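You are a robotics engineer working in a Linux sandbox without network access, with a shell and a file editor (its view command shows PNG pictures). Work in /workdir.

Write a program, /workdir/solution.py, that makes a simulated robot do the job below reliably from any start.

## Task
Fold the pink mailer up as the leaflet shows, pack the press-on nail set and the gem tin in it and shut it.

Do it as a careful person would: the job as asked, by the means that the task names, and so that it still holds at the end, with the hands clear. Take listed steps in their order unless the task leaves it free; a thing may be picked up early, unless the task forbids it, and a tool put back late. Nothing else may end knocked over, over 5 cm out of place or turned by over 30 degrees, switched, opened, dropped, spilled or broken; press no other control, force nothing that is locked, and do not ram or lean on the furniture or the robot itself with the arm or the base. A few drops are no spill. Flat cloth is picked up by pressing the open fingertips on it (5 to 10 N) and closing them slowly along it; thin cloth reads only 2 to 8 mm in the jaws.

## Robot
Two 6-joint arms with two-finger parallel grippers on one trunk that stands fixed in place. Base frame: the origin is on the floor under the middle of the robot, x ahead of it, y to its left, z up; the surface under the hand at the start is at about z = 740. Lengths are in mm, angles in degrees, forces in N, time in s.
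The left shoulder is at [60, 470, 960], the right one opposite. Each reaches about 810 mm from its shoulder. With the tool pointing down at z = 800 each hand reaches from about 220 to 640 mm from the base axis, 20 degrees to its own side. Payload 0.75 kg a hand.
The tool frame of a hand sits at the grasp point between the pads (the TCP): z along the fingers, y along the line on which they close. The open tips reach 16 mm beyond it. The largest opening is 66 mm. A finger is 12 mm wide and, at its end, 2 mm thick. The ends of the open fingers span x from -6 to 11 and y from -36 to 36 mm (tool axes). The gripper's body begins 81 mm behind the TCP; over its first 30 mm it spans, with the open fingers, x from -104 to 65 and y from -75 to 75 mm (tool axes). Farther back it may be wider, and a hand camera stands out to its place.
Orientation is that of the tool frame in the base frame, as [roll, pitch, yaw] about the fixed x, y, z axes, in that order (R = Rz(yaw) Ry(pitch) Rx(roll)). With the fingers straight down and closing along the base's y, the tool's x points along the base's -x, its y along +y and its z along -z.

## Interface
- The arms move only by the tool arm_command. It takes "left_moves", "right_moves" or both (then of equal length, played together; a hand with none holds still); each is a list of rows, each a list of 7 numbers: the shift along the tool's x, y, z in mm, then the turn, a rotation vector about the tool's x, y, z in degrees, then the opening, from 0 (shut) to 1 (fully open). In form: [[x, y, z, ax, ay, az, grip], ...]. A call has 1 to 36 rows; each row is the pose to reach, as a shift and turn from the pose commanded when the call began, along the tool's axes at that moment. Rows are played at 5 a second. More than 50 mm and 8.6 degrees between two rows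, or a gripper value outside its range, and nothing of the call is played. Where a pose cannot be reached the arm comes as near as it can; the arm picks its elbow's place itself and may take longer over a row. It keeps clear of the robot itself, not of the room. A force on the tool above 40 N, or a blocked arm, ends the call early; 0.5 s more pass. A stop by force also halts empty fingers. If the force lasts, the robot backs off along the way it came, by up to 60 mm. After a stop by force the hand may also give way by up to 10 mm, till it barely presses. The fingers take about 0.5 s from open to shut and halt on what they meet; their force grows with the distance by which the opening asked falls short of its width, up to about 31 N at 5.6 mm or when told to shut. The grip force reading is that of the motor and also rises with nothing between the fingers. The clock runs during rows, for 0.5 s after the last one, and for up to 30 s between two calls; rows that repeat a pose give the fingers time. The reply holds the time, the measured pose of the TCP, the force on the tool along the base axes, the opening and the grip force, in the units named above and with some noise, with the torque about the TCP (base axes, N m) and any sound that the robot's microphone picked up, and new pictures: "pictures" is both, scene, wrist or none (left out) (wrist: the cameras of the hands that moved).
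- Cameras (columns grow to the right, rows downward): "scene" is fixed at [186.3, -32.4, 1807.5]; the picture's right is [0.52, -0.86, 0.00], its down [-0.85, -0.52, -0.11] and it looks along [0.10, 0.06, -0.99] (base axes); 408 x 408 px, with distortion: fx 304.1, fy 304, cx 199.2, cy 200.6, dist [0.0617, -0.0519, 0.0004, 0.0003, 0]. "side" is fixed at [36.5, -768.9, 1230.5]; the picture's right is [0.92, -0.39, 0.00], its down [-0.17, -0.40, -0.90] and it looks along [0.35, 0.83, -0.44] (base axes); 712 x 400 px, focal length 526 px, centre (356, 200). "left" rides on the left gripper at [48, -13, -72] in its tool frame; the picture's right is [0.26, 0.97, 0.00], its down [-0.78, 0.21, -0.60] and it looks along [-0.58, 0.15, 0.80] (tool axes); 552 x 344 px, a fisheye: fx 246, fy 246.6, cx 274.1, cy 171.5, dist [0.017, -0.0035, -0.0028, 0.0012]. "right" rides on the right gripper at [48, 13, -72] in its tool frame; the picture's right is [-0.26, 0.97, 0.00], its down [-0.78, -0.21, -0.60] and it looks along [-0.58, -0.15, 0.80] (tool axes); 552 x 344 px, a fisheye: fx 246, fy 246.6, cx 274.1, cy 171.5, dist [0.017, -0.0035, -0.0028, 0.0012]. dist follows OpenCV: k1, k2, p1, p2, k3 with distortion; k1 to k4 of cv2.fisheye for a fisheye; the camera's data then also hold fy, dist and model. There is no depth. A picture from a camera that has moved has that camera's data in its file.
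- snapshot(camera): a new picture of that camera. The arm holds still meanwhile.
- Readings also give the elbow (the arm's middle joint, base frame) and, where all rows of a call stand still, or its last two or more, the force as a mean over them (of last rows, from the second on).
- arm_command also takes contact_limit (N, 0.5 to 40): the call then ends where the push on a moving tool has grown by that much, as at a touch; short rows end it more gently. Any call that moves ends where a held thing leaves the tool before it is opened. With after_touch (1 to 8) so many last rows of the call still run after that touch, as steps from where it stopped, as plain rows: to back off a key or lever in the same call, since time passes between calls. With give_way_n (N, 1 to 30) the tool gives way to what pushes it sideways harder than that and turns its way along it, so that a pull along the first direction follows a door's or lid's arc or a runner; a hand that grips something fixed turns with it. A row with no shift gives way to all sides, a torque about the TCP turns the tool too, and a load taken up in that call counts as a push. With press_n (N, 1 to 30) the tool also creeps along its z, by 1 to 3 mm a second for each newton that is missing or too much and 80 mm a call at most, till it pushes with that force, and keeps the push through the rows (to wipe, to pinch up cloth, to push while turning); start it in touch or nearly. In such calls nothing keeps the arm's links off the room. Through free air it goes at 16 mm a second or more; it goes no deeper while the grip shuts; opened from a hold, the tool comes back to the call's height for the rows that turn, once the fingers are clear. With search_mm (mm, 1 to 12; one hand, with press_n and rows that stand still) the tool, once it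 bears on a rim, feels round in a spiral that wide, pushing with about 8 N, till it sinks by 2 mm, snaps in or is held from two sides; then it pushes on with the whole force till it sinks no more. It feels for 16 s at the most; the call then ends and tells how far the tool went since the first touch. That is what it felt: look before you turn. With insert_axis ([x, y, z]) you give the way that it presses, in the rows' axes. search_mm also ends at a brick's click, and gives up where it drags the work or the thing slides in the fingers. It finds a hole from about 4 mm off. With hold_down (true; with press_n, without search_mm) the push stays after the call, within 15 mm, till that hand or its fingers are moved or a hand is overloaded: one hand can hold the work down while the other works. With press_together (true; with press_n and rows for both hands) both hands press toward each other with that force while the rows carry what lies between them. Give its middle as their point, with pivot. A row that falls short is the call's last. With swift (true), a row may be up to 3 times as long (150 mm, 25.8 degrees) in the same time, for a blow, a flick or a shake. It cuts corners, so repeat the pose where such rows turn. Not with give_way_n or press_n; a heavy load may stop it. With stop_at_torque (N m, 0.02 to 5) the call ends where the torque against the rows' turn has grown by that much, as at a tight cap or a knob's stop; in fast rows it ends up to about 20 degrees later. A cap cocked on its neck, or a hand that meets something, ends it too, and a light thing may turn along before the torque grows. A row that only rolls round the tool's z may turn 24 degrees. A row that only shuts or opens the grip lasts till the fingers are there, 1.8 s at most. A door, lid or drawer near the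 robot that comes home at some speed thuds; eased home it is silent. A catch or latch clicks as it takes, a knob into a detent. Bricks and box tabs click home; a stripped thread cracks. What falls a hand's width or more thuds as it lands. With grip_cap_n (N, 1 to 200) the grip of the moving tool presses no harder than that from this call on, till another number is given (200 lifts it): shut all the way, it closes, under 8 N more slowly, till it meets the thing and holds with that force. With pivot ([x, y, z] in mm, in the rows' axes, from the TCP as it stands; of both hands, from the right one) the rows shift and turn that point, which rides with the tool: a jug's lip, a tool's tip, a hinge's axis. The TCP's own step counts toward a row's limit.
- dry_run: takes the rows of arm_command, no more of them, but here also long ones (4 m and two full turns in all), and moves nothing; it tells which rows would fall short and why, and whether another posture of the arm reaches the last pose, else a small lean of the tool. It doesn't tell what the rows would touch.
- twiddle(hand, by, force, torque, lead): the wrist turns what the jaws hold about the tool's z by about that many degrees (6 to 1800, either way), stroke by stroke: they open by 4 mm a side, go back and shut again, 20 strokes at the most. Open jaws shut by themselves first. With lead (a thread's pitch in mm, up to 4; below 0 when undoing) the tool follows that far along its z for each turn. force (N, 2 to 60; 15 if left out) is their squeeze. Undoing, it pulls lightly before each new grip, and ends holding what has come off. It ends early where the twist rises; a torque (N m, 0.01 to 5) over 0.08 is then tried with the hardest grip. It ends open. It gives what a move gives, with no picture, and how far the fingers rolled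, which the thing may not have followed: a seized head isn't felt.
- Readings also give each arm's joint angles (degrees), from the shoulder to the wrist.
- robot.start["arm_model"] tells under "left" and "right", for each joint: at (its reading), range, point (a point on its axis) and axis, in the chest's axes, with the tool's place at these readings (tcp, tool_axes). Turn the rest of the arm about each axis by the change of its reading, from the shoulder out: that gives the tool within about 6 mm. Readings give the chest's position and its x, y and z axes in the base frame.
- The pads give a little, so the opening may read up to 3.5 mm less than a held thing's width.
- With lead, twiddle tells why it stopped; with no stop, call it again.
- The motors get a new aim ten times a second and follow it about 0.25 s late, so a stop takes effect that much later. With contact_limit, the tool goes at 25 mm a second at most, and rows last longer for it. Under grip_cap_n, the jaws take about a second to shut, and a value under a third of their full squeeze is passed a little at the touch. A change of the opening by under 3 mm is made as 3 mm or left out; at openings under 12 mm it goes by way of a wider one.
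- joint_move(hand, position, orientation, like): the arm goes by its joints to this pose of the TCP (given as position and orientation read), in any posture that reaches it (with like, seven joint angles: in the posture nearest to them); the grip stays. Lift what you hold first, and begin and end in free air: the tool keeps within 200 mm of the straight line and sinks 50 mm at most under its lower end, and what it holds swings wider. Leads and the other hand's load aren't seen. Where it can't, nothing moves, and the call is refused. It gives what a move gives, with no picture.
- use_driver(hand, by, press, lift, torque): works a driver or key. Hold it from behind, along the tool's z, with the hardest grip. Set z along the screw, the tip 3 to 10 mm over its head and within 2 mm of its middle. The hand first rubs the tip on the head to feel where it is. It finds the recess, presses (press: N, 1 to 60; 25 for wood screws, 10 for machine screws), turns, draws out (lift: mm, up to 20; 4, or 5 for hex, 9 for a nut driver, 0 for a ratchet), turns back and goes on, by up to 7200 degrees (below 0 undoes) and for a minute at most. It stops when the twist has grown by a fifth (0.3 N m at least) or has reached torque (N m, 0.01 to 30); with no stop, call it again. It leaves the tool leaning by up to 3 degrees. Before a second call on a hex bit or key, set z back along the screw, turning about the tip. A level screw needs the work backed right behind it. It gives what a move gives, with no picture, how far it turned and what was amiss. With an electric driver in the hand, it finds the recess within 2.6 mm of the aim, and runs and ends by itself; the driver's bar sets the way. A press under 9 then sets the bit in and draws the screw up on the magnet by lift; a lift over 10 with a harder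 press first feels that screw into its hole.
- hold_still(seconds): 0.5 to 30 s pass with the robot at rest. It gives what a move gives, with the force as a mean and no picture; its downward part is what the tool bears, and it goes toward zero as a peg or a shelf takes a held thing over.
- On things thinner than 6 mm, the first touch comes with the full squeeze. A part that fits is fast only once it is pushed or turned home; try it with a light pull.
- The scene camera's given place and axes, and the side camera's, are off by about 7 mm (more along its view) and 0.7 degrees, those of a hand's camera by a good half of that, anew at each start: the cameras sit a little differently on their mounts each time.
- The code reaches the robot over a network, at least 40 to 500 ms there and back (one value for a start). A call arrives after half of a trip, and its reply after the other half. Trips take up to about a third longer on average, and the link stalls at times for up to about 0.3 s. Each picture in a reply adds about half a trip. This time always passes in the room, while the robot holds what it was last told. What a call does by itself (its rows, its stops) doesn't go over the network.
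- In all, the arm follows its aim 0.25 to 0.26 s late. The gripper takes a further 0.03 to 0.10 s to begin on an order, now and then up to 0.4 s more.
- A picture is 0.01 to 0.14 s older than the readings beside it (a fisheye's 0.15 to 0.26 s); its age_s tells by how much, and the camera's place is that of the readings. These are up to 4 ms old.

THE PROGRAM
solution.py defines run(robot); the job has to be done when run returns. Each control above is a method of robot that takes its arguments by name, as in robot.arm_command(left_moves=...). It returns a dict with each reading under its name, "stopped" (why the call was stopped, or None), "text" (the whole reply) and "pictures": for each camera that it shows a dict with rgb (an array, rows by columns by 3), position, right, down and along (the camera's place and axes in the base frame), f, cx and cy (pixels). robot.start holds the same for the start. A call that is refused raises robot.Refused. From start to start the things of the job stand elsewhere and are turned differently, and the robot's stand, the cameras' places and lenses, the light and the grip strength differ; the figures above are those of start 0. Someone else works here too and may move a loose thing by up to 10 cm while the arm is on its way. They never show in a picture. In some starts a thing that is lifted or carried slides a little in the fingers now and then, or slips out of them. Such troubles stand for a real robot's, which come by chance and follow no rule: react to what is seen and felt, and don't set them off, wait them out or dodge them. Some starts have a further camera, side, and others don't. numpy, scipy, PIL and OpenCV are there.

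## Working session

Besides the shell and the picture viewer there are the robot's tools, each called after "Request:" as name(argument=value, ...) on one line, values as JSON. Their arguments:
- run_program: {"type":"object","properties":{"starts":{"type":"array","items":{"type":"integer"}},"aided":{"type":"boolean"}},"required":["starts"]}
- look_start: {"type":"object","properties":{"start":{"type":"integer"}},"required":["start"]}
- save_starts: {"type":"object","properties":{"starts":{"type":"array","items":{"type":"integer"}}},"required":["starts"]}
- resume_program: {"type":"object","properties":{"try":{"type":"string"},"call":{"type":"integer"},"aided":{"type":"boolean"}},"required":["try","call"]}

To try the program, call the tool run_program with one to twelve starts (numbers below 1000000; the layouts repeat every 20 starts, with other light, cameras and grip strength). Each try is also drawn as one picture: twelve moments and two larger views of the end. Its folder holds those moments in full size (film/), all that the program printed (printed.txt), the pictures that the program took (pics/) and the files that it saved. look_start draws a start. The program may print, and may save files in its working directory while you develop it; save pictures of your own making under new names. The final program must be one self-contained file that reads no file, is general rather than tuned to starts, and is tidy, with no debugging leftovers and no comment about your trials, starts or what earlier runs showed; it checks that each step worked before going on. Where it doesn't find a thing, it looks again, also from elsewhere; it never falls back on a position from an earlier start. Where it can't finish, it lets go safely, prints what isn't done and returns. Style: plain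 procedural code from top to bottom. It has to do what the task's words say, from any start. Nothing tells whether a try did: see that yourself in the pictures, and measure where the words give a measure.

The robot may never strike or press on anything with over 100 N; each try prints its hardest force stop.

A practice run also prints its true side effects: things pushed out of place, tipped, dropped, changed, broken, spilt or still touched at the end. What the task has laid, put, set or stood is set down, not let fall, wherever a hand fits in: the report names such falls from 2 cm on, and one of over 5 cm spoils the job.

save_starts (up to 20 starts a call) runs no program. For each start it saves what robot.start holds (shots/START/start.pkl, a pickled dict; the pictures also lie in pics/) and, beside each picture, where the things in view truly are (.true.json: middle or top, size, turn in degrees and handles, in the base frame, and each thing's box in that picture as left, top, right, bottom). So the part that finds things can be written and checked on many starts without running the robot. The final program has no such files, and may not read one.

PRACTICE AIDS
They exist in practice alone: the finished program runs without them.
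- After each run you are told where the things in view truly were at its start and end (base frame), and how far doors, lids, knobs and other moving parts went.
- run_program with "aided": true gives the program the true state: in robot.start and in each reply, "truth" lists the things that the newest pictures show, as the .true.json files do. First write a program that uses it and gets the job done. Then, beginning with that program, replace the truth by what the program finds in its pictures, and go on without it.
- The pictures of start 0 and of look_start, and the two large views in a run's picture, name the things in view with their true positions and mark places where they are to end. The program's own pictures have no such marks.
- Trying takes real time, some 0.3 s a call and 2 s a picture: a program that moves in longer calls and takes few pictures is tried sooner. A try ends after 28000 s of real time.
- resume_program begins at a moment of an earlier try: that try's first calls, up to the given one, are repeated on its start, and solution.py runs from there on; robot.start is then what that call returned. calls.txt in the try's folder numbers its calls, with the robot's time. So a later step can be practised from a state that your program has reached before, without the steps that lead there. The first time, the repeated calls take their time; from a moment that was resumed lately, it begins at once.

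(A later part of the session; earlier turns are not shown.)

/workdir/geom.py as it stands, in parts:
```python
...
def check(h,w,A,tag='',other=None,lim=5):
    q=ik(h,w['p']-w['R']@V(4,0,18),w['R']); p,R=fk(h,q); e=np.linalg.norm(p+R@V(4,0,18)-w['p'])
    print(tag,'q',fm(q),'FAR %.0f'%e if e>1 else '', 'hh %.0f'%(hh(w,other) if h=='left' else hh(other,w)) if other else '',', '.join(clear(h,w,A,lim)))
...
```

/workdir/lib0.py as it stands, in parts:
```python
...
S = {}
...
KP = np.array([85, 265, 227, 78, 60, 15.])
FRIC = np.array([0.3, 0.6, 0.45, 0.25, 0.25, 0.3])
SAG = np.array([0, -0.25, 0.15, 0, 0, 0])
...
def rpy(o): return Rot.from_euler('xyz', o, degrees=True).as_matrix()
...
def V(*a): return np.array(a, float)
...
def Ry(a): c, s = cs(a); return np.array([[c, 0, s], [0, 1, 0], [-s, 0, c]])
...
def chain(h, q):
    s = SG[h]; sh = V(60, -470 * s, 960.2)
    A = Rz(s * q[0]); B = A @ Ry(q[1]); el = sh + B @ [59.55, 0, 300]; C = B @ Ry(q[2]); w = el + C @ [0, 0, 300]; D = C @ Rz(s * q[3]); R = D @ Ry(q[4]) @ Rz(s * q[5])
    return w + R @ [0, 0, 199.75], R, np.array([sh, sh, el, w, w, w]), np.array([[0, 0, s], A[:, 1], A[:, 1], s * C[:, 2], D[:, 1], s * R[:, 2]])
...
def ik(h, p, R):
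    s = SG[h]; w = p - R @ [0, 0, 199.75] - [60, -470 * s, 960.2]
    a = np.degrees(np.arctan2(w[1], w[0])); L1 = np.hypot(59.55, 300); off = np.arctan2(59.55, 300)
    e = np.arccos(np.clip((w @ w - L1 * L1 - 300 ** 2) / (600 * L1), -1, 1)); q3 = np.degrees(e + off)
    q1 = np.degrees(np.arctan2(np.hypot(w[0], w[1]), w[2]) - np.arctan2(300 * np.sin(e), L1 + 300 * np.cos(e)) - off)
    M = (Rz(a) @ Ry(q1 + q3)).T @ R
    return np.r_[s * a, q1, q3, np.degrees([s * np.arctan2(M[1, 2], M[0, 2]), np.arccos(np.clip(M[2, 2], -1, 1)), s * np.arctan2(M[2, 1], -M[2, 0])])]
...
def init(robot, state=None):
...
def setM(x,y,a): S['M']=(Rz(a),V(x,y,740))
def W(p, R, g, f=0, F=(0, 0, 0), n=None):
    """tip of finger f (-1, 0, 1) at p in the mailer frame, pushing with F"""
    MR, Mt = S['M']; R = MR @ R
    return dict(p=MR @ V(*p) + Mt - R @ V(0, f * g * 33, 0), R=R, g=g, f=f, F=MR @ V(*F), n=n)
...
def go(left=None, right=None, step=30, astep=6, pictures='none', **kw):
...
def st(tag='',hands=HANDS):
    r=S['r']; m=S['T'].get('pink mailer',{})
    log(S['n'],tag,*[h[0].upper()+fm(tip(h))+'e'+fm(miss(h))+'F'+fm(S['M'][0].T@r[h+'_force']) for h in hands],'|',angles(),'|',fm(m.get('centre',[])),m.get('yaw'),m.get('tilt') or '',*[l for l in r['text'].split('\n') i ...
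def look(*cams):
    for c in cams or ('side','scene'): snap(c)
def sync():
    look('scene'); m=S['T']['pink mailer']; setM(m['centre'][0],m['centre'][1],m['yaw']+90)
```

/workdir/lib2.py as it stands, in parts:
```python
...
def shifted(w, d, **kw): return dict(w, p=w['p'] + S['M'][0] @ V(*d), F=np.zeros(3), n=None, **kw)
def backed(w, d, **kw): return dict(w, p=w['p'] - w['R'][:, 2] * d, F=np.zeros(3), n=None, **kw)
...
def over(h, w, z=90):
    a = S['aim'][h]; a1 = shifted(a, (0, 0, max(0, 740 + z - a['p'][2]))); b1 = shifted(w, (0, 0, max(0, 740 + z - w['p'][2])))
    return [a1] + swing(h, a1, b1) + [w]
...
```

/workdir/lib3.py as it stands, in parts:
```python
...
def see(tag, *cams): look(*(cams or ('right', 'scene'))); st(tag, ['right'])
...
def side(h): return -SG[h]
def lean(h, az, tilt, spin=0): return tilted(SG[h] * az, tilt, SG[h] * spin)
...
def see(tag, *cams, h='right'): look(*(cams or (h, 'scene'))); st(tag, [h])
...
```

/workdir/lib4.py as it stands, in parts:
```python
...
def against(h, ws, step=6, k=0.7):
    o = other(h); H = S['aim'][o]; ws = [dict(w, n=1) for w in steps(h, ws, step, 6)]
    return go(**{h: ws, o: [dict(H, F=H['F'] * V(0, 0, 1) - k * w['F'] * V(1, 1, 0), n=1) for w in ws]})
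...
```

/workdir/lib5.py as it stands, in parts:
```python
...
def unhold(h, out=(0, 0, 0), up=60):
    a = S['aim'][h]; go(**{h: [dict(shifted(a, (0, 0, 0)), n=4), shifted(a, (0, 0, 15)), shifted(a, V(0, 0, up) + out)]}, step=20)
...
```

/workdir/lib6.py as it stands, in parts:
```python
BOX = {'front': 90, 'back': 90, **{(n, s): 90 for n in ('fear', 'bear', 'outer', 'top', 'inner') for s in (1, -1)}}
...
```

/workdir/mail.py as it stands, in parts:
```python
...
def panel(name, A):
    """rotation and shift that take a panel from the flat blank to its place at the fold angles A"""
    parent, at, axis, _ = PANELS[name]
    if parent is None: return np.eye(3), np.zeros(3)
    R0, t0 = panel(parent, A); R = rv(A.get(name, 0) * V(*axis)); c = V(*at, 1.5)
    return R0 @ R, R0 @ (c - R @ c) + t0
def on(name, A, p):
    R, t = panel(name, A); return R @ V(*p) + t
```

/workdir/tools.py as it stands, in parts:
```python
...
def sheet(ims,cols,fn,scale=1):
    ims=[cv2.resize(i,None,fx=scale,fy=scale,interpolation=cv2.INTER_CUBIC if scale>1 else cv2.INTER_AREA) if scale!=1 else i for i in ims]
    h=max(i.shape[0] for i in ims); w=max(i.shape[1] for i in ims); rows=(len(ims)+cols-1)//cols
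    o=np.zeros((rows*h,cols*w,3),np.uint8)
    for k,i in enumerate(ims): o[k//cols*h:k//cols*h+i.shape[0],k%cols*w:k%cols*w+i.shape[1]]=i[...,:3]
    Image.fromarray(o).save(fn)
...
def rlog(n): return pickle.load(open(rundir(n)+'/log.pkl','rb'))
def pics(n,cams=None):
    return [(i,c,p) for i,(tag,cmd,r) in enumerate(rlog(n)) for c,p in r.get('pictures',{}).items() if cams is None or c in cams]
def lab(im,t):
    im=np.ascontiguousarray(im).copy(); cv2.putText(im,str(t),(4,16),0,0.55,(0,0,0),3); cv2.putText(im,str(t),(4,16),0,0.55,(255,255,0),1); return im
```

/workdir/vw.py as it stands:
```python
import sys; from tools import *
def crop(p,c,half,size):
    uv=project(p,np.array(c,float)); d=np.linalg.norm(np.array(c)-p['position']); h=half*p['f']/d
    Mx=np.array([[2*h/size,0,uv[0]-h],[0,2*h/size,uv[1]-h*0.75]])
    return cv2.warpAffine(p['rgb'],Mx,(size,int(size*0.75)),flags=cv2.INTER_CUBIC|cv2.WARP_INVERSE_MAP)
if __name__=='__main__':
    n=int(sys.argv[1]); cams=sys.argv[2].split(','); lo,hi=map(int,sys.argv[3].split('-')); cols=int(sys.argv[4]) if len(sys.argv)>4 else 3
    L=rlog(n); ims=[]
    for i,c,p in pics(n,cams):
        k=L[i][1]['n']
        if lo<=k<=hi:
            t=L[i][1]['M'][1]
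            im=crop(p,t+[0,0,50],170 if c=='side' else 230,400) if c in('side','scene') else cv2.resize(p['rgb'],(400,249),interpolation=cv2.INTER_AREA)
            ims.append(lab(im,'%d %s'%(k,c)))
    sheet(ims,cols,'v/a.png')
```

Request:
resume_program(try="042_start18", call=311, aided=true)

```text
start 18: the program ran to its end; ended at 755 s after 80 calls; force stops 0; side effects: order box left roll is still touched; picture: runs/043_start18/film.png
truly, at the start (base frame, mm): pink mailer middle [347.0, 48.0, 741.0], turned -82.0 degrees; press-on nail set middle [299.0, -318.0, 748.0], turned -120.0 degrees; pink mailer inside top [351.0, 49.0, 743.0], turned -82.0 degrees; gem tin middle [313.0, 308.0, 748.0], turned -62.0 degrees; pink mailer right inner wall middle [373.0, -133.0, 741.0], turned to -0.0 degrees (shut 90.0, open 0.0); pink mailer right wall top middle [369.0, -101.0, 741.0], turned to -0.0 degrees (shut 90.0, open 0.0); pink mailer right outer wall middle [364.0, -69.0, 741.0], turned to -0.0 degrees (shut 90.0, open 0.0); pink mailer right front ear middle [284.0, -70.0, 741.0], turned to -0.0 degrees (shut 90.0, open 0.0); pink mailer right back ear middle [441.0, -47.0, 741.0], turned to 0.0 degrees (shut 90.0, open 0.0); pink mailer left wall top middle [325.0, 197.0, 741.0], turned to -0.0 degrees (shut 90.0, open 0.0); pink mailer left inner wall middle [321.0, 229.0, 741.0], turned to -0.0 degrees (shut 90.0, open 0.0); pink mailer left outer wall middle [330.0, 165.0, 741.0], turned to -0.0 degrees (shut 90.0, open 0.0); pink mailer left back ear middle [410.0, 166.0, 741.0], turned to 0.0 degrees (shut 90.0, open 0.0); pink mailer right lid wing middle [520.0, -26.0, 741.0], turned to 0.0 degrees (shut 90.0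, open 0.0); pink mailer left front ear middle [253.0, 143.0, 741.0], turned to -0.0 degrees (shut 90.0, open 0.0); pink mailer left lid wing middle [492.0, 169.0, 741.0], turned to 0.0 degrees (shut 90.0, open 0.0)
truly, at the end (base frame, mm): pink mailer middle [367.0, 12.0, 741.0], turned -104.0 degrees; press-on nail set middle [357.0, -22.0, 751.0], turned -18.0 degrees; pink mailer inside top [371.0, 11.0, 743.0], turned -104.0 degrees; gem tin middle [374.0, 46.0, 752.0], turned 94.0 degrees; pink mailer left wall top middle [388.0, 94.0, 800.0], turned to 94.9 degrees (shut 90.0, open 0.0); pink mailer left inner wall middle [387.0, 91.0, 771.0], turned to 84.6 degrees (shut 90.0, open 0.0); pink mailer left outer wall middle [389.0, 98.0, 771.0], turned to 89.6 degrees (shut 90.0, open 0.0); pink mailer right lid wing middle [388.0, -95.0, 851.0], turned to 1.5 degrees (shut 90.0, open 0.0); pink mailer left lid wing middle [433.0, 96.0, 850.0], turned to 11.4 degrees (shut 90.0, open 0.0); pink mailer front wall middle [317.0, 25.0, 771.0], turned to 90.5 degrees (shut 90.0, open 0.0); pink mailer lid middle [413.0, 0.0, 850.0], turned to 2.3 degrees (shut 90.0, open 0.0); pink mailer back wall middle [416.0, -1.0, 771.0], turned to 90.7 degrees (shut 90.0, open 0.0); pink mailer right wall top middle [346.0, -71.0, 800.0], turned to 94.1 degrees (shut 90.0, open 0.0); pink mailer tuck flap middle [404.0, 2.0, 925.0], turned to 13.5 degrees (shut 90.0, open 0.0); pink mailer right outer wall middle [345.0, -74.0, 771.0], turned to 89.6 degrees (shut 90.0, open 0.0); pink mailer right inner wall middle [347.0, -67.0, 771.0], turned to 85.2 degrees (shut 90.0, open 0.0)
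truly, parts that move: pink mailer right inner wall turns from 90 (shut) to 0 (open) degrees: -0 at the start, -0 to 107 on the way, 85.2 at the end; pink mailer right wall top turns from 90 (shut) to 0 (open) degrees: -0 at the start, -0 to 98.5 on the way, 94.1 at the end; pink mailer right outer wall turns from 90 (shut) to 0 (open) degrees: -0 at the start, -0 to 90.4 on the way, 89.6 at the end; pink mailer right front ear turns from 90 (shut) to 0 (open) degrees: -0 at the start, -0 to 90 on the way, 89.5 at the end; pink mailer right back ear turns from 90 (shut) to 0 (open) degrees: 0 at the start, 0 to 93.8 on the way, 89.5 at the end; pink mailer left wall top turns from 90 (shut) to 0 (open) degrees: -0 at the start, -0 to 94.9 on the way, 94.9 at the end; pink mailer left inner wall turns from 90 (shut) to 0 (open) degrees: -0 at the start, -0 to 101.7 on the way, 84.6 at the end; pink mailer left outer wall turns from 90 (shut) to 0 (open) degrees: -0 at the start, -0 to 90.4 on the way, 89.6 at the end
```

```bash
cd /workdir && cat runs/043*/log.txt | sed -E 's/ (low|lwt|liw|lfe|lbe|row|rwt|riw|rfe|rbe)=[-0-9]+//g' | cut -c1-190
```

```text
313 above R(-65 -330 45)e(-2 -1 0)F(2 1 2) | fw=91 bw=89 | (391 4 741) -95.0 
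316 grip 53.4 8.3 R(-66 -330 4)e(-3 -1 -1)F(-2 -1 3) | fw=91 bw=89 | (391 4 741) -95.0 
319 over 53.4 R(3 -34 96)e(-2 -1 -2)F(-6 -15 0) | fw=91 bw=89 | (394 10 741) -92.0 
pres (-0 -31 100) yaw -5.0 tilt 11
322 down R(3 -33 12)e(-2 1 -0)F(-0 1 4) | fw=91 bw=89 | (394 10 741) -92.0 
pres (1 -31 16) yaw -5.0 tilt 11
324 out R(6 -206 122)e(1 -3 -1)F(6 8 -3) | fw=91 bw=89 | (393 8 741) -91.0 
pres (1 -35 11) yaw -4.0 tilt 0
326 above L(-106 293 48)e(-2 -3 3)F(2 -0 3) | fw=91 bw=89 | (393 8 741) -91.0 
329 grip 46.4 8.7 L(-106 292 5)e(-2 -4 0)F(1 -0 6) | fw=91 bw=89 | (393 8 741) -91.0 
333 over 46.4 L(3 35 98)e(-2 0 0)F(-8 10 0) | fw=91 bw=90 | (393 8 741) -91.0 
gem  (2 33 100) yaw 112.0 tilt 9
336 down L(4 35 13)e(-1 -0 0)F(-3 5 5) | fw=91 bw=90 | (393 8 741) -91.0 
gem  (3 34 15) yaw 112.0 tilt 9
338 out L(4 205 122)e(-1 -1 -0)F(7 -8 -2) | fw=91 bw=90 | (393 8 741) -91.0 
gem  (2 35 12) yaw 111.0 tilt 0
344 pinch 2.0 R(52 -56 128)e(0 0 0)F(-3 -3 2) | fw=91 bw=90 | (393 8 742) -91.0 
351 t60 L(31 19 180)e(5 4 -1)F(14 -7 3) | fw=91 bw=90 l=5 tf=20 | (390 9 741) -87.0 
355 t130 L(37 20 155)e(11 6 14)F(2 5 6) | fw=90 bw=91 l=9 tf=30 | (393 8 741) -85.0 
358 rest L(28 41 229)e(-0 3 -3)F(2 -2 -5) | fw=90 bw=90 tf=14 | (388 12 742) -90.0 
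364 w60 28.4 L(29 101 92)e(2 4 -1)F(11 0 -6) | fw=90 bw=90 tf=14 llw=25 | (384 8 742) -86.0 
367 w120 32.2 L(37 76 94)e(14 14 1)F(-6 12 4) | fw=90 bw=90 tf=14 llw=27 rlw=2 | (383 1 742) -84.0 
370 w158 16.8 L(49 57 94)e(11 9 1)F(-6 9 4) | fw=90 bw=90 tf=14 llw=25 rlw=2 | (384 1 741) -84.0 
373 rest L(19 156 130)e(-2 -0 0)F(7 -3 -6) | fw=90 bw=90 tf=14 llw=11 | (388 12 742) -90.0 
377 held L(-22 66 66)e(-1 -2 2)F(-4 5 16) R(53 -137 168)e(-2 -1 -0)F(6 3 -4) | fw=90 bw=90 tf=14 llw=11 | (388 12 741) -90.0 
382 w60 29.0 R(24 -96 92)e(-2 1 -1)F(10 2 -7) | fw=90 bw=91 l=6 tf=14 llw=11 rlw=11 | (375 9 742) -99.0 
385 w120 31.3 R(28 -67 94)e(5 -5 1)F(-6 -6 3) | fw=90 bw=91 l=7 tf=14 llw=11 rlw=5 | (370 9 741) -102.0 
388 w158 16.8 R(42 -53 93)e(4 -6 1)F(-8 -10 4) | fw=90 bw=91 l=3 tf=14 llw=11 rlw=4 | (373 10 742) -100.0 
391 rest R(18 -157 129)e(-2 -1 -0)F(8 4 -5) | fw=90 bw=91 l=2 tf=14 llw=11 | (367 12 741) -104.0 
```

```bash
cd /workdir && python vw.py 43 side,left,right 342-391 4
```

```text
(no output)
```

View /workdir/v/a.png

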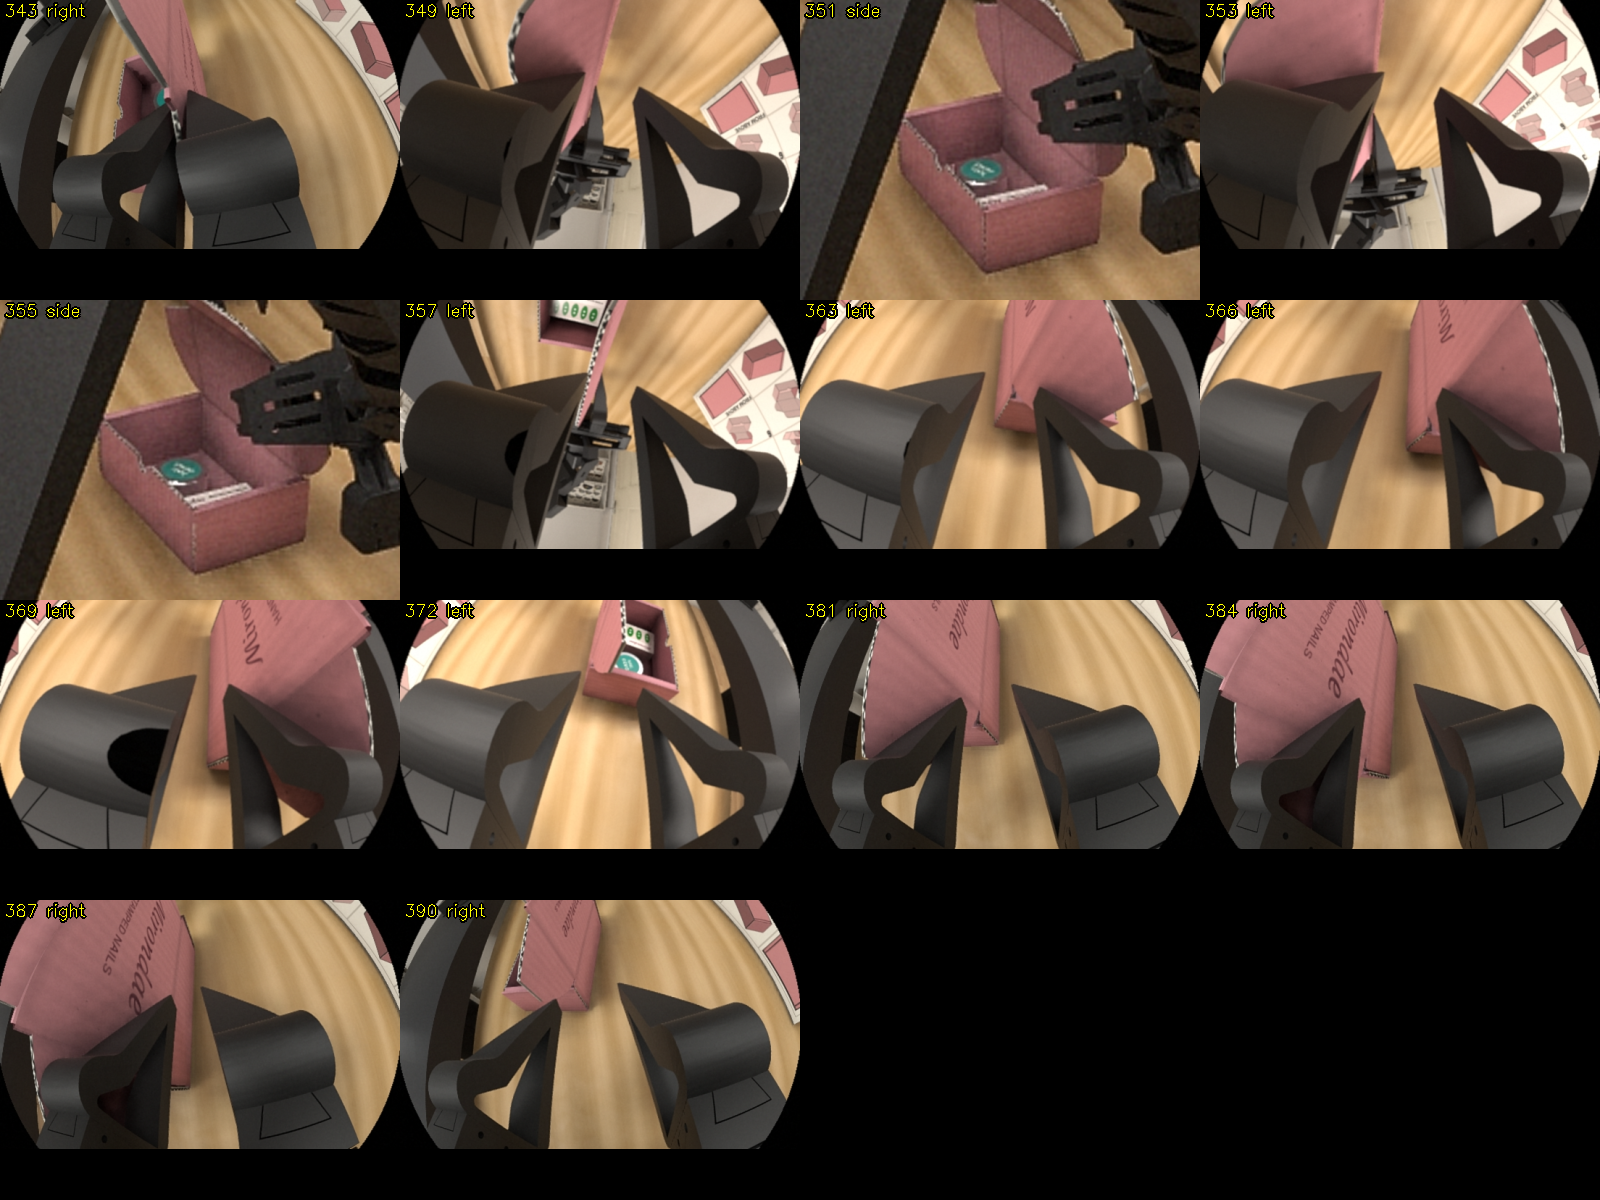

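```bash
cd /workdir && cat >> lib6.py <<'E'
def lid_pinch(h, gap): return W((51.5, side(h) * 48, 124), lean(h, 90, 72, -90), gap / 66)
def wedge(h, lid, tuck, off=0, gap=None, r=42, F=0, y=-22, dx=0):
    """the front fingertip on the tuck, the rear one behind the lid"""
    A = dict(BOX, lid=lid, tuck=tuck); t = np.interp(lid + tuck, [0, 60, 100, 180], [-12, 0, 8, 25])
    R = Ry(-t) @ lean(h, 90, np.interp(lid + tuck, [0, 60, 150], [42, 36, 20]), 90); p = on('tuck', A, (210 + r, side(h) * y, -off - np.interp(tuck, [0, 30, 60, 90, 120], [9, 5, 4, 2, 1]))) - V(dx, 0, 0)
    Rl, tl = panel('lid', A); n = -Rl[:, 2]; c = Ry(-t)[:, 0]
    gap = min(66, max(0, (tl - p) @ n / (c @ n) + 2)) if gap is None else gap
    return W(p, R, gap / 66, 1 if R[0, 1] < 0 else -1, F=panel('tuck', A)[0][:, 2] * F)
def wingp(h, w, off=0, r=40, u=46, F=0, back=2, dx=0):
    """the front fingertip on the wing, the rear one behind the lid"""
    s = side(h); A = {**BOX, ('wing', s): w}
    R = lean(h, np.interp(w, [0, 60], [100, 90]), 62, -90); p = on(('wing', s), A, (110.7 + u, s * (77 + r), -off - np.interp(w, [0, 30, 60, 90, 120], [7, 5, 4, 2, 1]))) - V(dx, 0, 0)
    gap = min(66, max(0, 53 + back - p[0]))
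    return W(p, R, gap / 66, 1 if R[0, 1] < 0 else -1, F=panel(('wing', s), A)[0][:, 2] * F)
def hem_hold(h, z=0, F=0, gap=44, x=-14):
    R = lean(h, 90, 58, -90); L = 12; d = V(-5 - 0.49 * L, 0, -L)
    return W(V(x, side(h) * 87, 62 + z) - R @ d, R, gap / 66, F=(0, 0, -F))
def hold_hem(h): go(**{h: over(h, hem_hold(h, 15), 110)}, step=45, astep=8); go(**{h: [hem_hold(h), dict(hem_hold(h, -1, 18), n=6)]}, step=10); sync(); st('held')
def fold_wing(h, top=158):
    w = wingp(h, 0, 8); go(**{h: over(h, backed(w, 60), 120)}, step=45, astep=8); go(**{h: [w]}, step=15)
    for part in ((0, 10, 20, 30, 40), (50, 60, 70), (80, 90, 105, 120), (130, 140, 150, top, top)):
        against(h, [wingp(h, a, F=2.2 * (a < 110), dx=np.interp(a, [0, 40, 60, 100], [0, 14, 12, 0]), r=np.interp(a, [90, 130], [40, 36])) for a in part], 10, 0.7); see('w%d %.1f' % (part[-1], S['r'][h + '_opening']), h, 'scene', h=h)
    against(h, [wingp(h, a) for a in (140, 120, 100, 85)] + [backed(wingp(h, 85, 14), 0), backed(wingp(h, 85, 14), 70)], 20); see('rest', h, 'scene', h=h)
E
cat > e38.py <<'E'
def main(robot):
    init(robot,(43,339)); h='left'; o='right'
    w=lid_pinch(o,40); go(right=over(o,backed(w,85),120),step=45,astep=8); go(right=[w,dict(lid_pinch(o,0),n=5)],step=15); see('pinch %.1f'%S['r']['right_opening'],o,'scene'); sync()
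    w=wedge(h,0,0,8); go(left=over(h,backed(w,50),200),step=45,astep=8); go(left=[w],step=15)
    for part in ((0,10,20,30,40),(50,60,70),(80,90,105),(120,135,135)):
        against(h,[wedge(h,0,a,F=3.3*(a<110),dx=np.interp(a,[0,40,60,100],[0,8,8,0]),r=np.interp(a,[90,130],[42,38])) for a in part],10,0.9); look(h,'scene','side'); st('t%d'%part[-1])
    against(h,[wedge(h,0,a) for a in (115,100,85,70)]+[backed(wedge(h,0,65,10),50)],20); see('rest',h,'scene',h=h)
    go(left=[shifted(S['aim'][h],(0,170,0))])
    go(right=[dict(lid_pinch(o,40),n=3),backed(lid_pinch(o,40),95)],step=20)
    hold_hem(o); fold_wing(h); unhold(o,(0,-70,0),40)
    hold_hem(h); fold_wing(o)
E
cat > p3.py <<'E'
from geom import *
for f in '23456': exec(open('lib%s.py'%f).read())
setM(393,8,-1)
wr=lid_pinch('right',3); check('right',wr,dict(BOX,tuck=135),'pinch')
for t in (0,60,90,135):
    A=dict(BOX,tuck=t); w=wedge('left',0,t); check('left',w,A,'t%d g%.0f'%(t,w['g']*66),wr)
wr=hem_hold('right'); check('right',wr,{**BOX,'tuck':65,('wing',-1):90},'hold',None,10)
for t in (0,60,120,160):
    A={**BOX,'tuck':75,('wing',1):t}; w=wingp('left',t); check('left',w,A,'w%d g%.0f'%(t,w['g']*66),wr,12)
E
python p3.py | cut -c1-220; ./mk e38.py
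```

```text
pinch q (30 40 98 101 56 44)   tip+1/lid 0, fin+1/lid 0, fin+1/wingR 0, tip-1/lid 0, fin-1/lid 0, fin-1/tuck 0, fin-1/wingR 0
t0 g0 q (38 44 51 42 69 -58)  hh 73 tip-1/tuck 2, fin-1/tuck 0
t60 g37 q (44 36 66 31 56 -60)  hh 61 tip-1/tuck 0, fin-1/tuck 4
t90 g46 q (47 35 69 22 51 -56)  hh 46 tip-1/tuck 0
t135 g36 q (52 37 71 4 45 -45)  hh 25 tip+1/lid 0, tip+1/tuck 3, fin+1/lid 0, fin+1/tuck 0, tip-1/tuck 0
hold q (35 36 112 101 44 38)   tip+1/outerR 3, tip+1/topR 0, tip+1/innerR 1, tip+1/wingR 5, fin+1/bearR 10, fin+1/outerR 2, fin+1/topR 0, fin+1/innerR 4, fin+1/wingR 1, tip-1/front 7, tip-1/fearR 4, tip-1/outerR 3, tip-1
w0 g0 q (20 40 93 74 65 63)  hh 193 tip+1/wingL 1, fin+1/wingL 1, tip-1/wingL 7, fin-1/wingL 9
w60 g35 q (24 34 106 87 54 47)  hh 173 tip+1/wingL 0, fin+1/wingL 6
w120 g39 q (29 36 101 89 51 50)  hh 132 tip+1/wingL 0, fin+1/wingL 7, tip-1/lid 2, tip-1/wingL 5, fin-1/lid 2, fin-1/wingL 3
w160 g20 q (31 39 97 88 50 53)  hh 116 tip+1/wingL 0, fin+1/wingL 3, tip-1/lid 2, tip-1/wingL 10, fin-1/lid 2, fin-1/tuck 11, fin-1/wingL 2
```

Request:
resume_program(try="043_start18", call=339, aided=true)

```text
start 18: the program ran to its end; ended at 774 s after 70 calls; force stops 0; side effects: none; picture: runs/044_start18/film.png
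truly, at the start (base frame, mm): pink mailer middle [347.0, 48.0, 741.0], turned -82.0 degrees; press-on nail set middle [299.0, -318.0, 748.0], turned -120.0 degrees; pink mailer inside top [351.0, 49.0, 743.0], turned -82.0 degrees; gem tin middle [313.0, 308.0, 748.0], turned -62.0 degrees; pink mailer right inner wall middle [373.0, -133.0, 741.0], turned to -0.0 degrees (shut 90.0, open 0.0); pink mailer right wall top middle [369.0, -101.0, 741.0], turned to -0.0 degrees (shut 90.0, open 0.0); pink mailer right outer wall middle [364.0, -69.0, 741.0], turned to -0.0 degrees (shut 90.0, open 0.0); pink mailer right front ear middle [284.0, -70.0, 741.0], turned to -0.0 degrees (shut 90.0, open 0.0); pink mailer right back ear middle [441.0, -47.0, 741.0], turned to 0.0 degrees (shut 90.0, open 0.0); pink mailer left wall top middle [325.0, 197.0, 741.0], turned to -0.0 degrees (shut 90.0, open 0.0); pink mailer left inner wall middle [321.0, 229.0, 741.0], turned to -0.0 degrees (shut 90.0, open 0.0); pink mailer left outer wall middle [330.0, 165.0, 741.0], turned to -0.0 degrees (shut 90.0, open 0.0); pink mailer left back ear middle [410.0, 166.0, 741.0], turned to 0.0 degrees (shut 90.0, open 0.0); pink mailer right lid wing middle [520.0, -26.0, 741.0], turned to 0.0 degrees (shut 90.0, open 0.0); pink mailer left front ear middle [253.0, 143.0, 741.0], turned to -0.0 degrees (shut 90.0, open 0.0); pink mailer left lid wing middle [492.0, 169.0, 741.0], turned to 0.0 degrees (shut 90.0, open 0.0)
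truly, at the end (base frame, mm): pink mailer middle [278.0, 23.0, 741.0], turned -98.0 degrees; press-on nail set middle [274.0, -17.0, 751.0], turned -8.0 degrees; pink mailer inside top [282.0, 22.0, 743.0], turned -98.0 degrees; gem tin middle [288.0, 55.0, 752.0], turned 105.0 degrees; pink mailer left lid wing middle [329.0, 113.0, 850.0], turned to 24.7 degrees (shut 90.0, open 0.0); pink mailer left outer wall middle [289.0, 110.0, 771.0], turned to 89.6 degrees (shut 90.0, open 0.0); pink mailer left wall top middle [289.0, 107.0, 800.0], turned to 94.1 degrees (shut 90.0, open 0.0); pink mailer left inner wall middle [288.0, 103.0, 771.0], turned to 85.2 degrees (shut 90.0, open 0.0); pink mailer right lid wing middle [311.0, -81.0, 851.0], turned to 1.5 degrees (shut 90.0, open 0.0); pink mailer back wall middle [328.0, 16.0, 771.0], turned to 90.8 degrees (shut 90.0, open 0.0); pink mailer lid middle [325.0, 16.0, 850.0], turned to 2.3 degrees (shut 90.0, open 0.0); pink mailer right wall top middle [266.0, -62.0, 800.0], turned to 93.8 degrees (shut 90.0, open 0.0); pink mailer front wall middle [227.0, 29.0, 771.0], turned to 90.5 degrees (shut 90.0, open 0.0); pink mailer right outer wall middle [266.0, -65.0, 771.0], turned to 89.6 degrees (shut 90.0, open 0.0); pink mailer tuck flap middle [314.0, 18.0, 925.0], turned to 16.0 degrees (shut 90.0, open 0.0); mailer leaflet middle [798.0, 37.0, 873.0], turned -88.0 degrees
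truly, parts that move: pink mailer right inner wall turns from 90 (shut) to 0 (open) degrees: -0 at the start, -0 to 85.5 on the way, 85.5 at the end; pink mailer right wall top turns from 90 (shut) to 0 (open) degrees: -0 at the start, -0 to 94.2 on the way, 93.8 at the end; pink mailer right outer wall turns from 90 (shut) to 0 (open) degrees: -0 at the start, -0 to 90.4 on the way, 89.6 at the end; pink mailer right front ear turns from 90 (shut) to 0 (open) degrees: -0 at the start, -0 to 89.5 on the way, 89.5 at the end; pink mailer right back ear turns from 90 (shut) to 0 (open) degrees: 0 at the start, 0 to 90 on the way, 89.5 at the end; pink mailer left wall top turns from 90 (shut) to 0 (open) degrees: -0 at the start, -0 to 94.3 on the way, 94.1 at the end; pink mailer left inner wall turns from 90 (shut) to 0 (open) degrees: -0 at the start, -0 to 85.2 on the way, 85.2 at the end; pink mailer left outer wall turns from 90 (shut) to 0 (open) degrees: -0 at the start, -0 to 89.6 on the way, 89.6 at the end
```

```bash
cd /workdir && cat runs/044*/log.txt | sed -E 's/ (low|lwt|liw|lfe|lbe|row|rwt|riw|rfe|rbe)=[-0-9]+//g' | cut -c1-190
```

```text
344 pinch 2.0 R(51 -47 124)e(-1 1 -0)F(-3 -2 2) | fw=91 bw=90 | (391 10 742) -95.0 
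351 t40 L(26 -19 195)e(4 3 -1)F(16 -9 2) R(46 -49 123)e(-6 5 -1)F(-7 -2 3) | fw=91 bw=91 l=7 tf=17 | (392 11 742) -92.0 
355 t70 L(14 -18 186)e(6 5 8)F(11 -5 7) R(44 -48 122)e(-8 6 -2)F(-4 -2 1) | fw=90 bw=91 l=10 tf=32 | (392 12 741) -91.0 
359 t105 L(29 -15 170)e(16 8 18)F(5 0 10) R(43 -48 122)e(-9 6 -2)F(-6 -4 2) | fw=90 bw=91 l=10 tf=28 | (392 12 741) -91.0 
363 t135 L(41 -16 158)e(17 6 23)F(4 4 16) R(45 -49 122)e(-7 5 -2)F(-5 -4 1) | fw=90 bw=91 l=9 tf=35 | (391 11 741) -90.0 
366 rest L(19 8 228)e(-0 1 -4)F(2 -1 -5) | fw=90 bw=90 tf=16 | (388 14 742) -95.0 
371 held L(14 170 231)e(-3 2 -1)F(7 -2 0) R(36 -82 67)e(4 0 3)F(0 -6 22) | fw=90 bw=91 l=2 tf=16 | (363 28 741) -106.0 
376 w40 37.7 L(17 113 105)e(0 1 -1)F(12 2 -6) | fw=90 bw=91 l=7 tf=16 llw=26 | (357 29 742) -102.0 
379 w70 47.0 L(9 97 108)e(2 2 1)F(11 2 -6) | fw=90 bw=91 l=7 tf=16 llw=47 | (355 29 742) -101.0 
382 w120 36.0 L(30 77 109)e(12 17 2)F(-6 9 4) | fw=90 bw=91 l=7 tf=16 llw=25 | (354 29 744) -101.0 1
385 w158 19.1 L(36 44 110)e(1 -1 3)F(-9 3 3) | fw=90 bw=91 l=2 tf=16 llw=25 | (342 28 741) -96.0 
388 rest L(10 158 139)e(-2 -2 -1)F(8 -0 -5) | fw=90 bw=91 l=2 tf=16 llw=25 | (333 30 741) -91.0 
392 held L(76 79 44)e(-1 5 -20)F(1 -0 4) R(19 -146 104)e(-1 1 0)F(5 3 -5) | fw=90 bw=91 l=2 tf=16 llw=25 | (306 14 741) -80.0 
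397 w40 38.6 R(10 -109 106)e(-6 3 -1)F(9 3 -6) | fw=90 bw=91 l=3 tf=16 llw=25 rlw=3 | (286 21 741) -92.0 
400 w70 47.6 R(2 -93 107)e(-5 2 -0)F(0 -2 -2) | fw=90 bw=91 l=2 tf=16 llw=25 rlw=2 | (279 23 741) -96.0 
403 w120 36.8 R(19 -62 107)e(1 -2 -0)F(-7 -5 2) | fw=90 bw=91 l=2 tf=16 llw=25 | (279 23 741) -97.0 
406 w158 19.7 R(36 -46 106)e(1 -1 -1)F(-8 -6 3) | fw=90 bw=91 l=2 tf=16 llw=25 | (279 23 741) -97.0 
409 rest R(12 -161 138)e(-1 -1 -1)F(7 2 -5) | fw=90 bw=91 l=2 tf=16 llw=25 | (278 23 741) -98.0 
```

```bash
cd /workdir && python - <<'E'
from tools import *
L=rlog(44); ims=[]
for i,c,p in pics(44,['side','left','right']):
    k=L[i][1]['n']
    if k<=385:
        im=cv2.resize(p['rgb'][20:270,280:610],(400,303)) if c=='side' else cv2.resize(p['rgb'],(400,249),interpolation=cv2.INTER_AREA)
        ims.append(lab(im,'%d %s'%(k,c)))
sheet(ims,4,'v/a.png')
E
```

```text
(no output)
```

View /workdir/v/a.png

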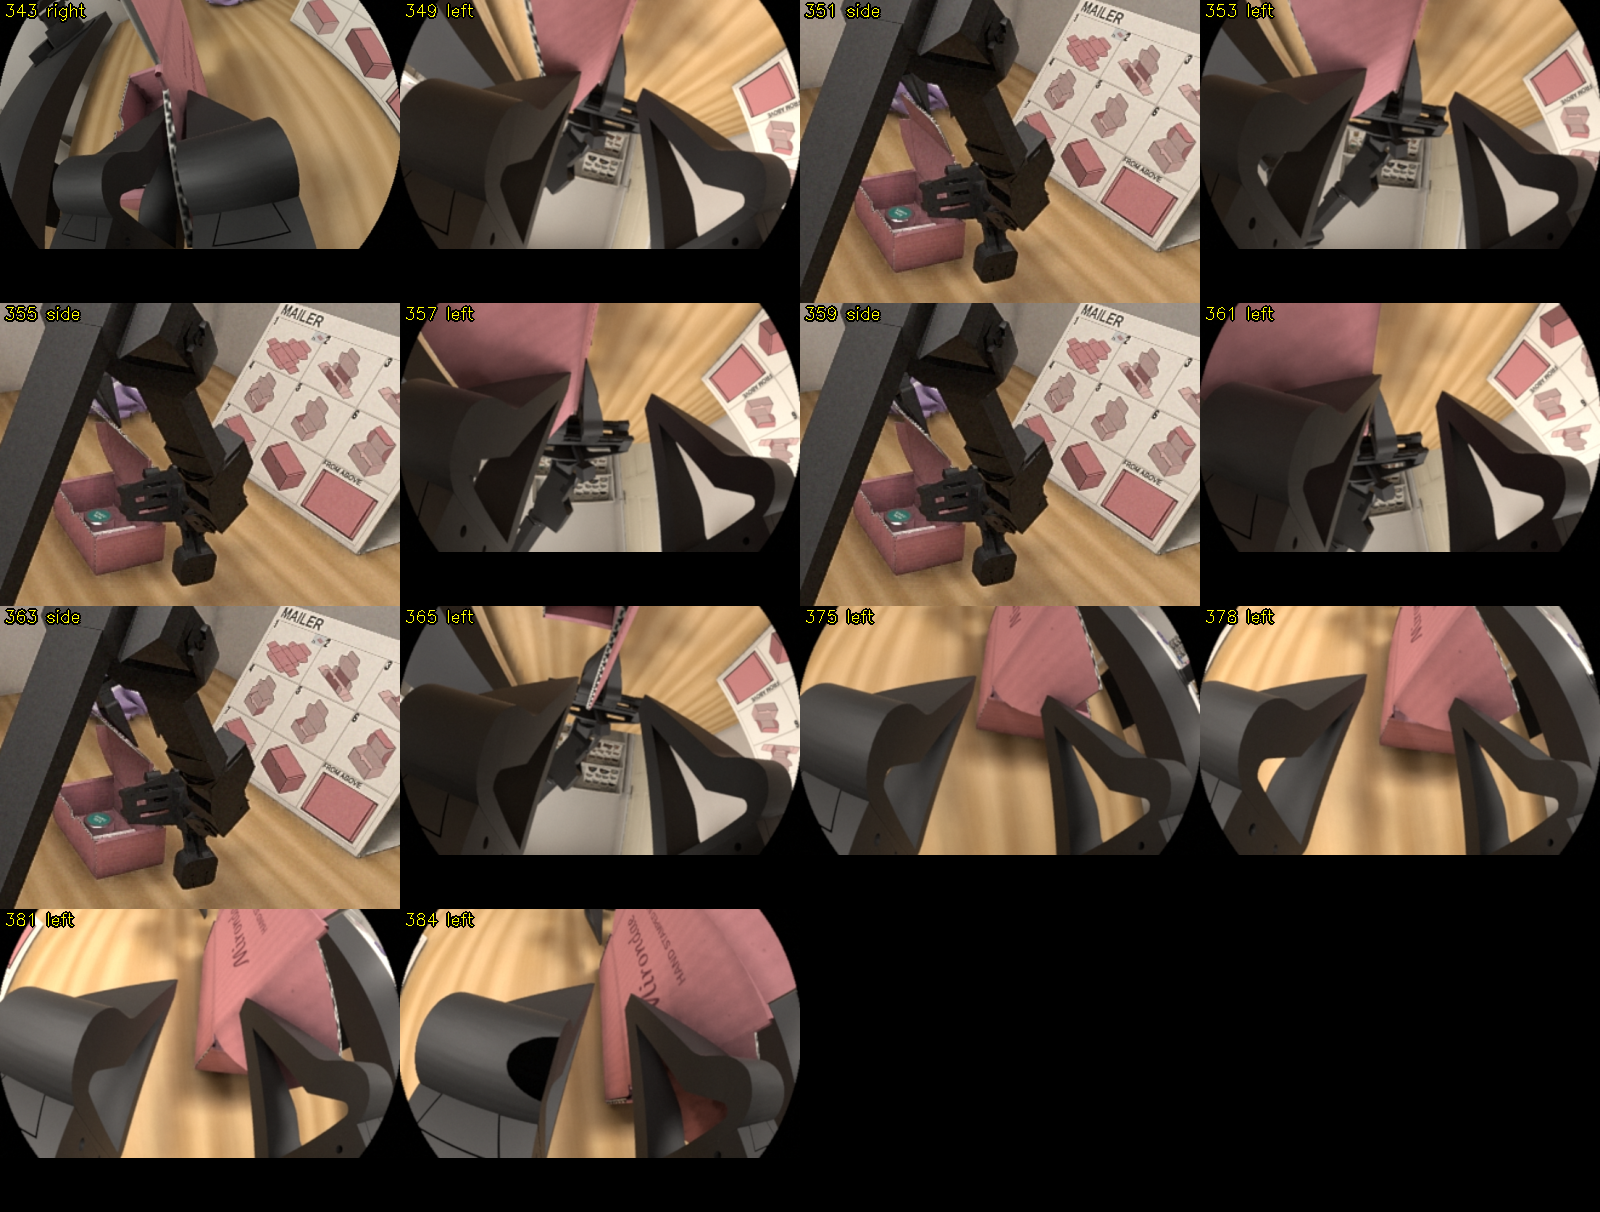

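```bash
cd /workdir && cat > p4.py <<'E'
import sys
from geom import *
from tools import rlog
def force(n,h,ks):
    L=rlog(n); S['M']=None
    for tag,s,r in L:
        if s['n'] in ks:
            qc=ik(h,*s['cmd'][h]); qm=np.delete(np.array(r[h+'_joint angles']),2)
            qm=ik(h,np.array(r[h+'_position']),rpy(r[h+'_orientation']))
            d=qc-qm-SAG; lag=s['lag'][h]*FRIC; tau=np.radians(d-lag)*KP
            p,R,pts,ax=chain(h,qm); at=p+R@V(4,s['aim'][h]['f']*r[h+'_opening']/2,18)
            J=np.cross(ax,(at-pts)/1000); w=1/(np.radians(FRIC)*KP)
            F=np.linalg.lstsq(J*w[:,None],tau*w,rcond=None)[0]
            print(s['n'],h,'d',d.round(2),'lag',lag.round(2),'F',s['M'][0].T@F,'ff',s['M'][0].T@s['aim'][h]['F'])
if __name__=='__main__':
    np.set_printoptions(precision=2)
    for h in sys.argv[2].split(','): force(int(sys.argv[1]),h,list(map(int,sys.argv[3:])))
E
python p4.py 44 left,right 345 351 355 359 363 376 379; python p4.py 40 left 240 243 246; python p4.py 41 left 248
```

```text
345 left d [-0.2   0.05 -0.43 -0.28  0.46 -0.53] lag [-0.3  -0.6   0.45 -0.25 -0.25 -0.3 ] F [-2.99  1.49  4.9 ] ff [0. 0. 0.]
351 left d [ 1.6  -0.47  0.7  -0.49  0.41 -0.13] lag [ 0.3  -0.6   0.45 -0.25 -0.25 -0.3 ] F [-3.27 -0.88 -3.66] ff [-2.53 -0.   -2.12]
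355 left d [ 1.52  0.51  0.68 -1.    0.21  0.86] lag [ 0.3  -0.6   0.45 -0.25 -0.25  0.3 ] F [-1.29 -2.89 -8.86] ff [-1.13 -0.   -3.1 ]
359 left d [ 1.63  1.7   0.97 -0.72  0.58  0.61] lag [ 0.3  -0.09  0.45 -0.25 -0.25  0.3 ] F [ -1.32  -3.18 -12.07] ff [ 0.85  0.   -3.19]
363 left d [ 1.81  2.38  0.91 -0.12  0.56  0.17] lag [ 0.3   0.6   0.45 -0.25 -0.25  0.3 ] F [ -1.6   -3.43 -10.95] ff [0. 0. 0.]
376 left d [ 1.24 -0.99  0.55 -0.36 -0.3  -0.11] lag [ 0.3  -0.6   0.45  0.25 -0.25 -0.3 ] F [-2.13 -1.98 -3.25] ff [-1.69 -1.41  0.  ]
379 left d [ 1.35 -0.61  0.32 -0.33 -0.23 -0.21] lag [ 0.3  -0.54  0.38  0.25 -0.25 -0.14] F [-2.36 -2.22 -3.38] ff [-0.75 -2.07  0.  ]
345 right d [ 0.05  0.73 -0.75 -0.24  0.12  0.28] lag [ 0.3   0.6  -0.45  0.25 -0.25  0.3 ] F [-2.76 -4.89  1.03] ff [0. 0. 0.]
351 right d [-1.24  0.57 -0.61  0.47 -0.2   0.23] lag [ 0.3   0.6  -0.45  0.25 -0.25  0.3 ] F [ 1.49 -4.84  2.64] ff [2.28 0.   0.  ]
355 right d [-1.13  0.5  -0.54  0.31  0.02  0.52] lag [ 0.3   0.6  -0.45  0.25 -0.25  0.3 ] F [ 0.26 -6.15  3.16] ff [ 1.02 -0.    0.  ]
359 right d [-0.52  0.52 -0.37  0.53 -0.01  0.52] lag [ 0.3   0.6  -0.45  0.25 -0.25  0.3 ] F [ 0.8  -2.61  2.67] ff [-0.77 -0.    0.  ]
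363 right d [-0.48  0.44 -0.35  0.68 -0.24  0.2 ] lag [ 0.3   0.6  -0.45  0.25 -0.25  0.3 ] F [ 1.91 -0.85  1.96] ff [0. 0. 0.]
376 right d [ 0.32  2.83  0.88 -1.51 -1.64 -0.74] lag [ 0.23  0.6  -0.45  0.25  0.25 -0.3 ] F [ -4.24 -10.09 -13.29] ff [  1.18   0.99 -18.  ]
379 right d [ 0.62  2.82  1.04 -0.91 -1.59 -1.33] lag [ 0.23  0.6  -0.45  0.25  0.25 -0.3 ] F [ -2.97  -4.52 -13.94] ff [  0.53   1.45 -18.  ]
240 left d [ 0.35  1.09 -1.18 -0.19  0.57  0.44] lag [ 0.3   0.6  -0.45 -0.25  0.25  0.3 ] F [-1.47  1.09  2.15] ff [ 0. -1.  0.]
243 left d [ 0.2   1.05 -0.5   0.19  0.18  0.18] lag [ 0.3   0.6  -0.45 -0.25  0.25  0.3 ] F [ 0.66 -1.1  -3.29] ff [-0.   -0.73 -1.31]
246 left d [ 0.2   0.86 -0.2  -0.3  -0.15  0.39] lag [ 0.3   0.6  -0.45 -0.25  0.07  0.3 ] F [ 1.62 -1.24 -3.95] ff [0. 0. 0.]
248 left d [-0.05  0.87 -0.    0.1  -0.44  0.06] lag [ 0.26  0.6  -0.17 -0.25 -0.25  0.3 ] F [ 1.43 -1.01 -5.09] ff [0. 0. 0.]
```

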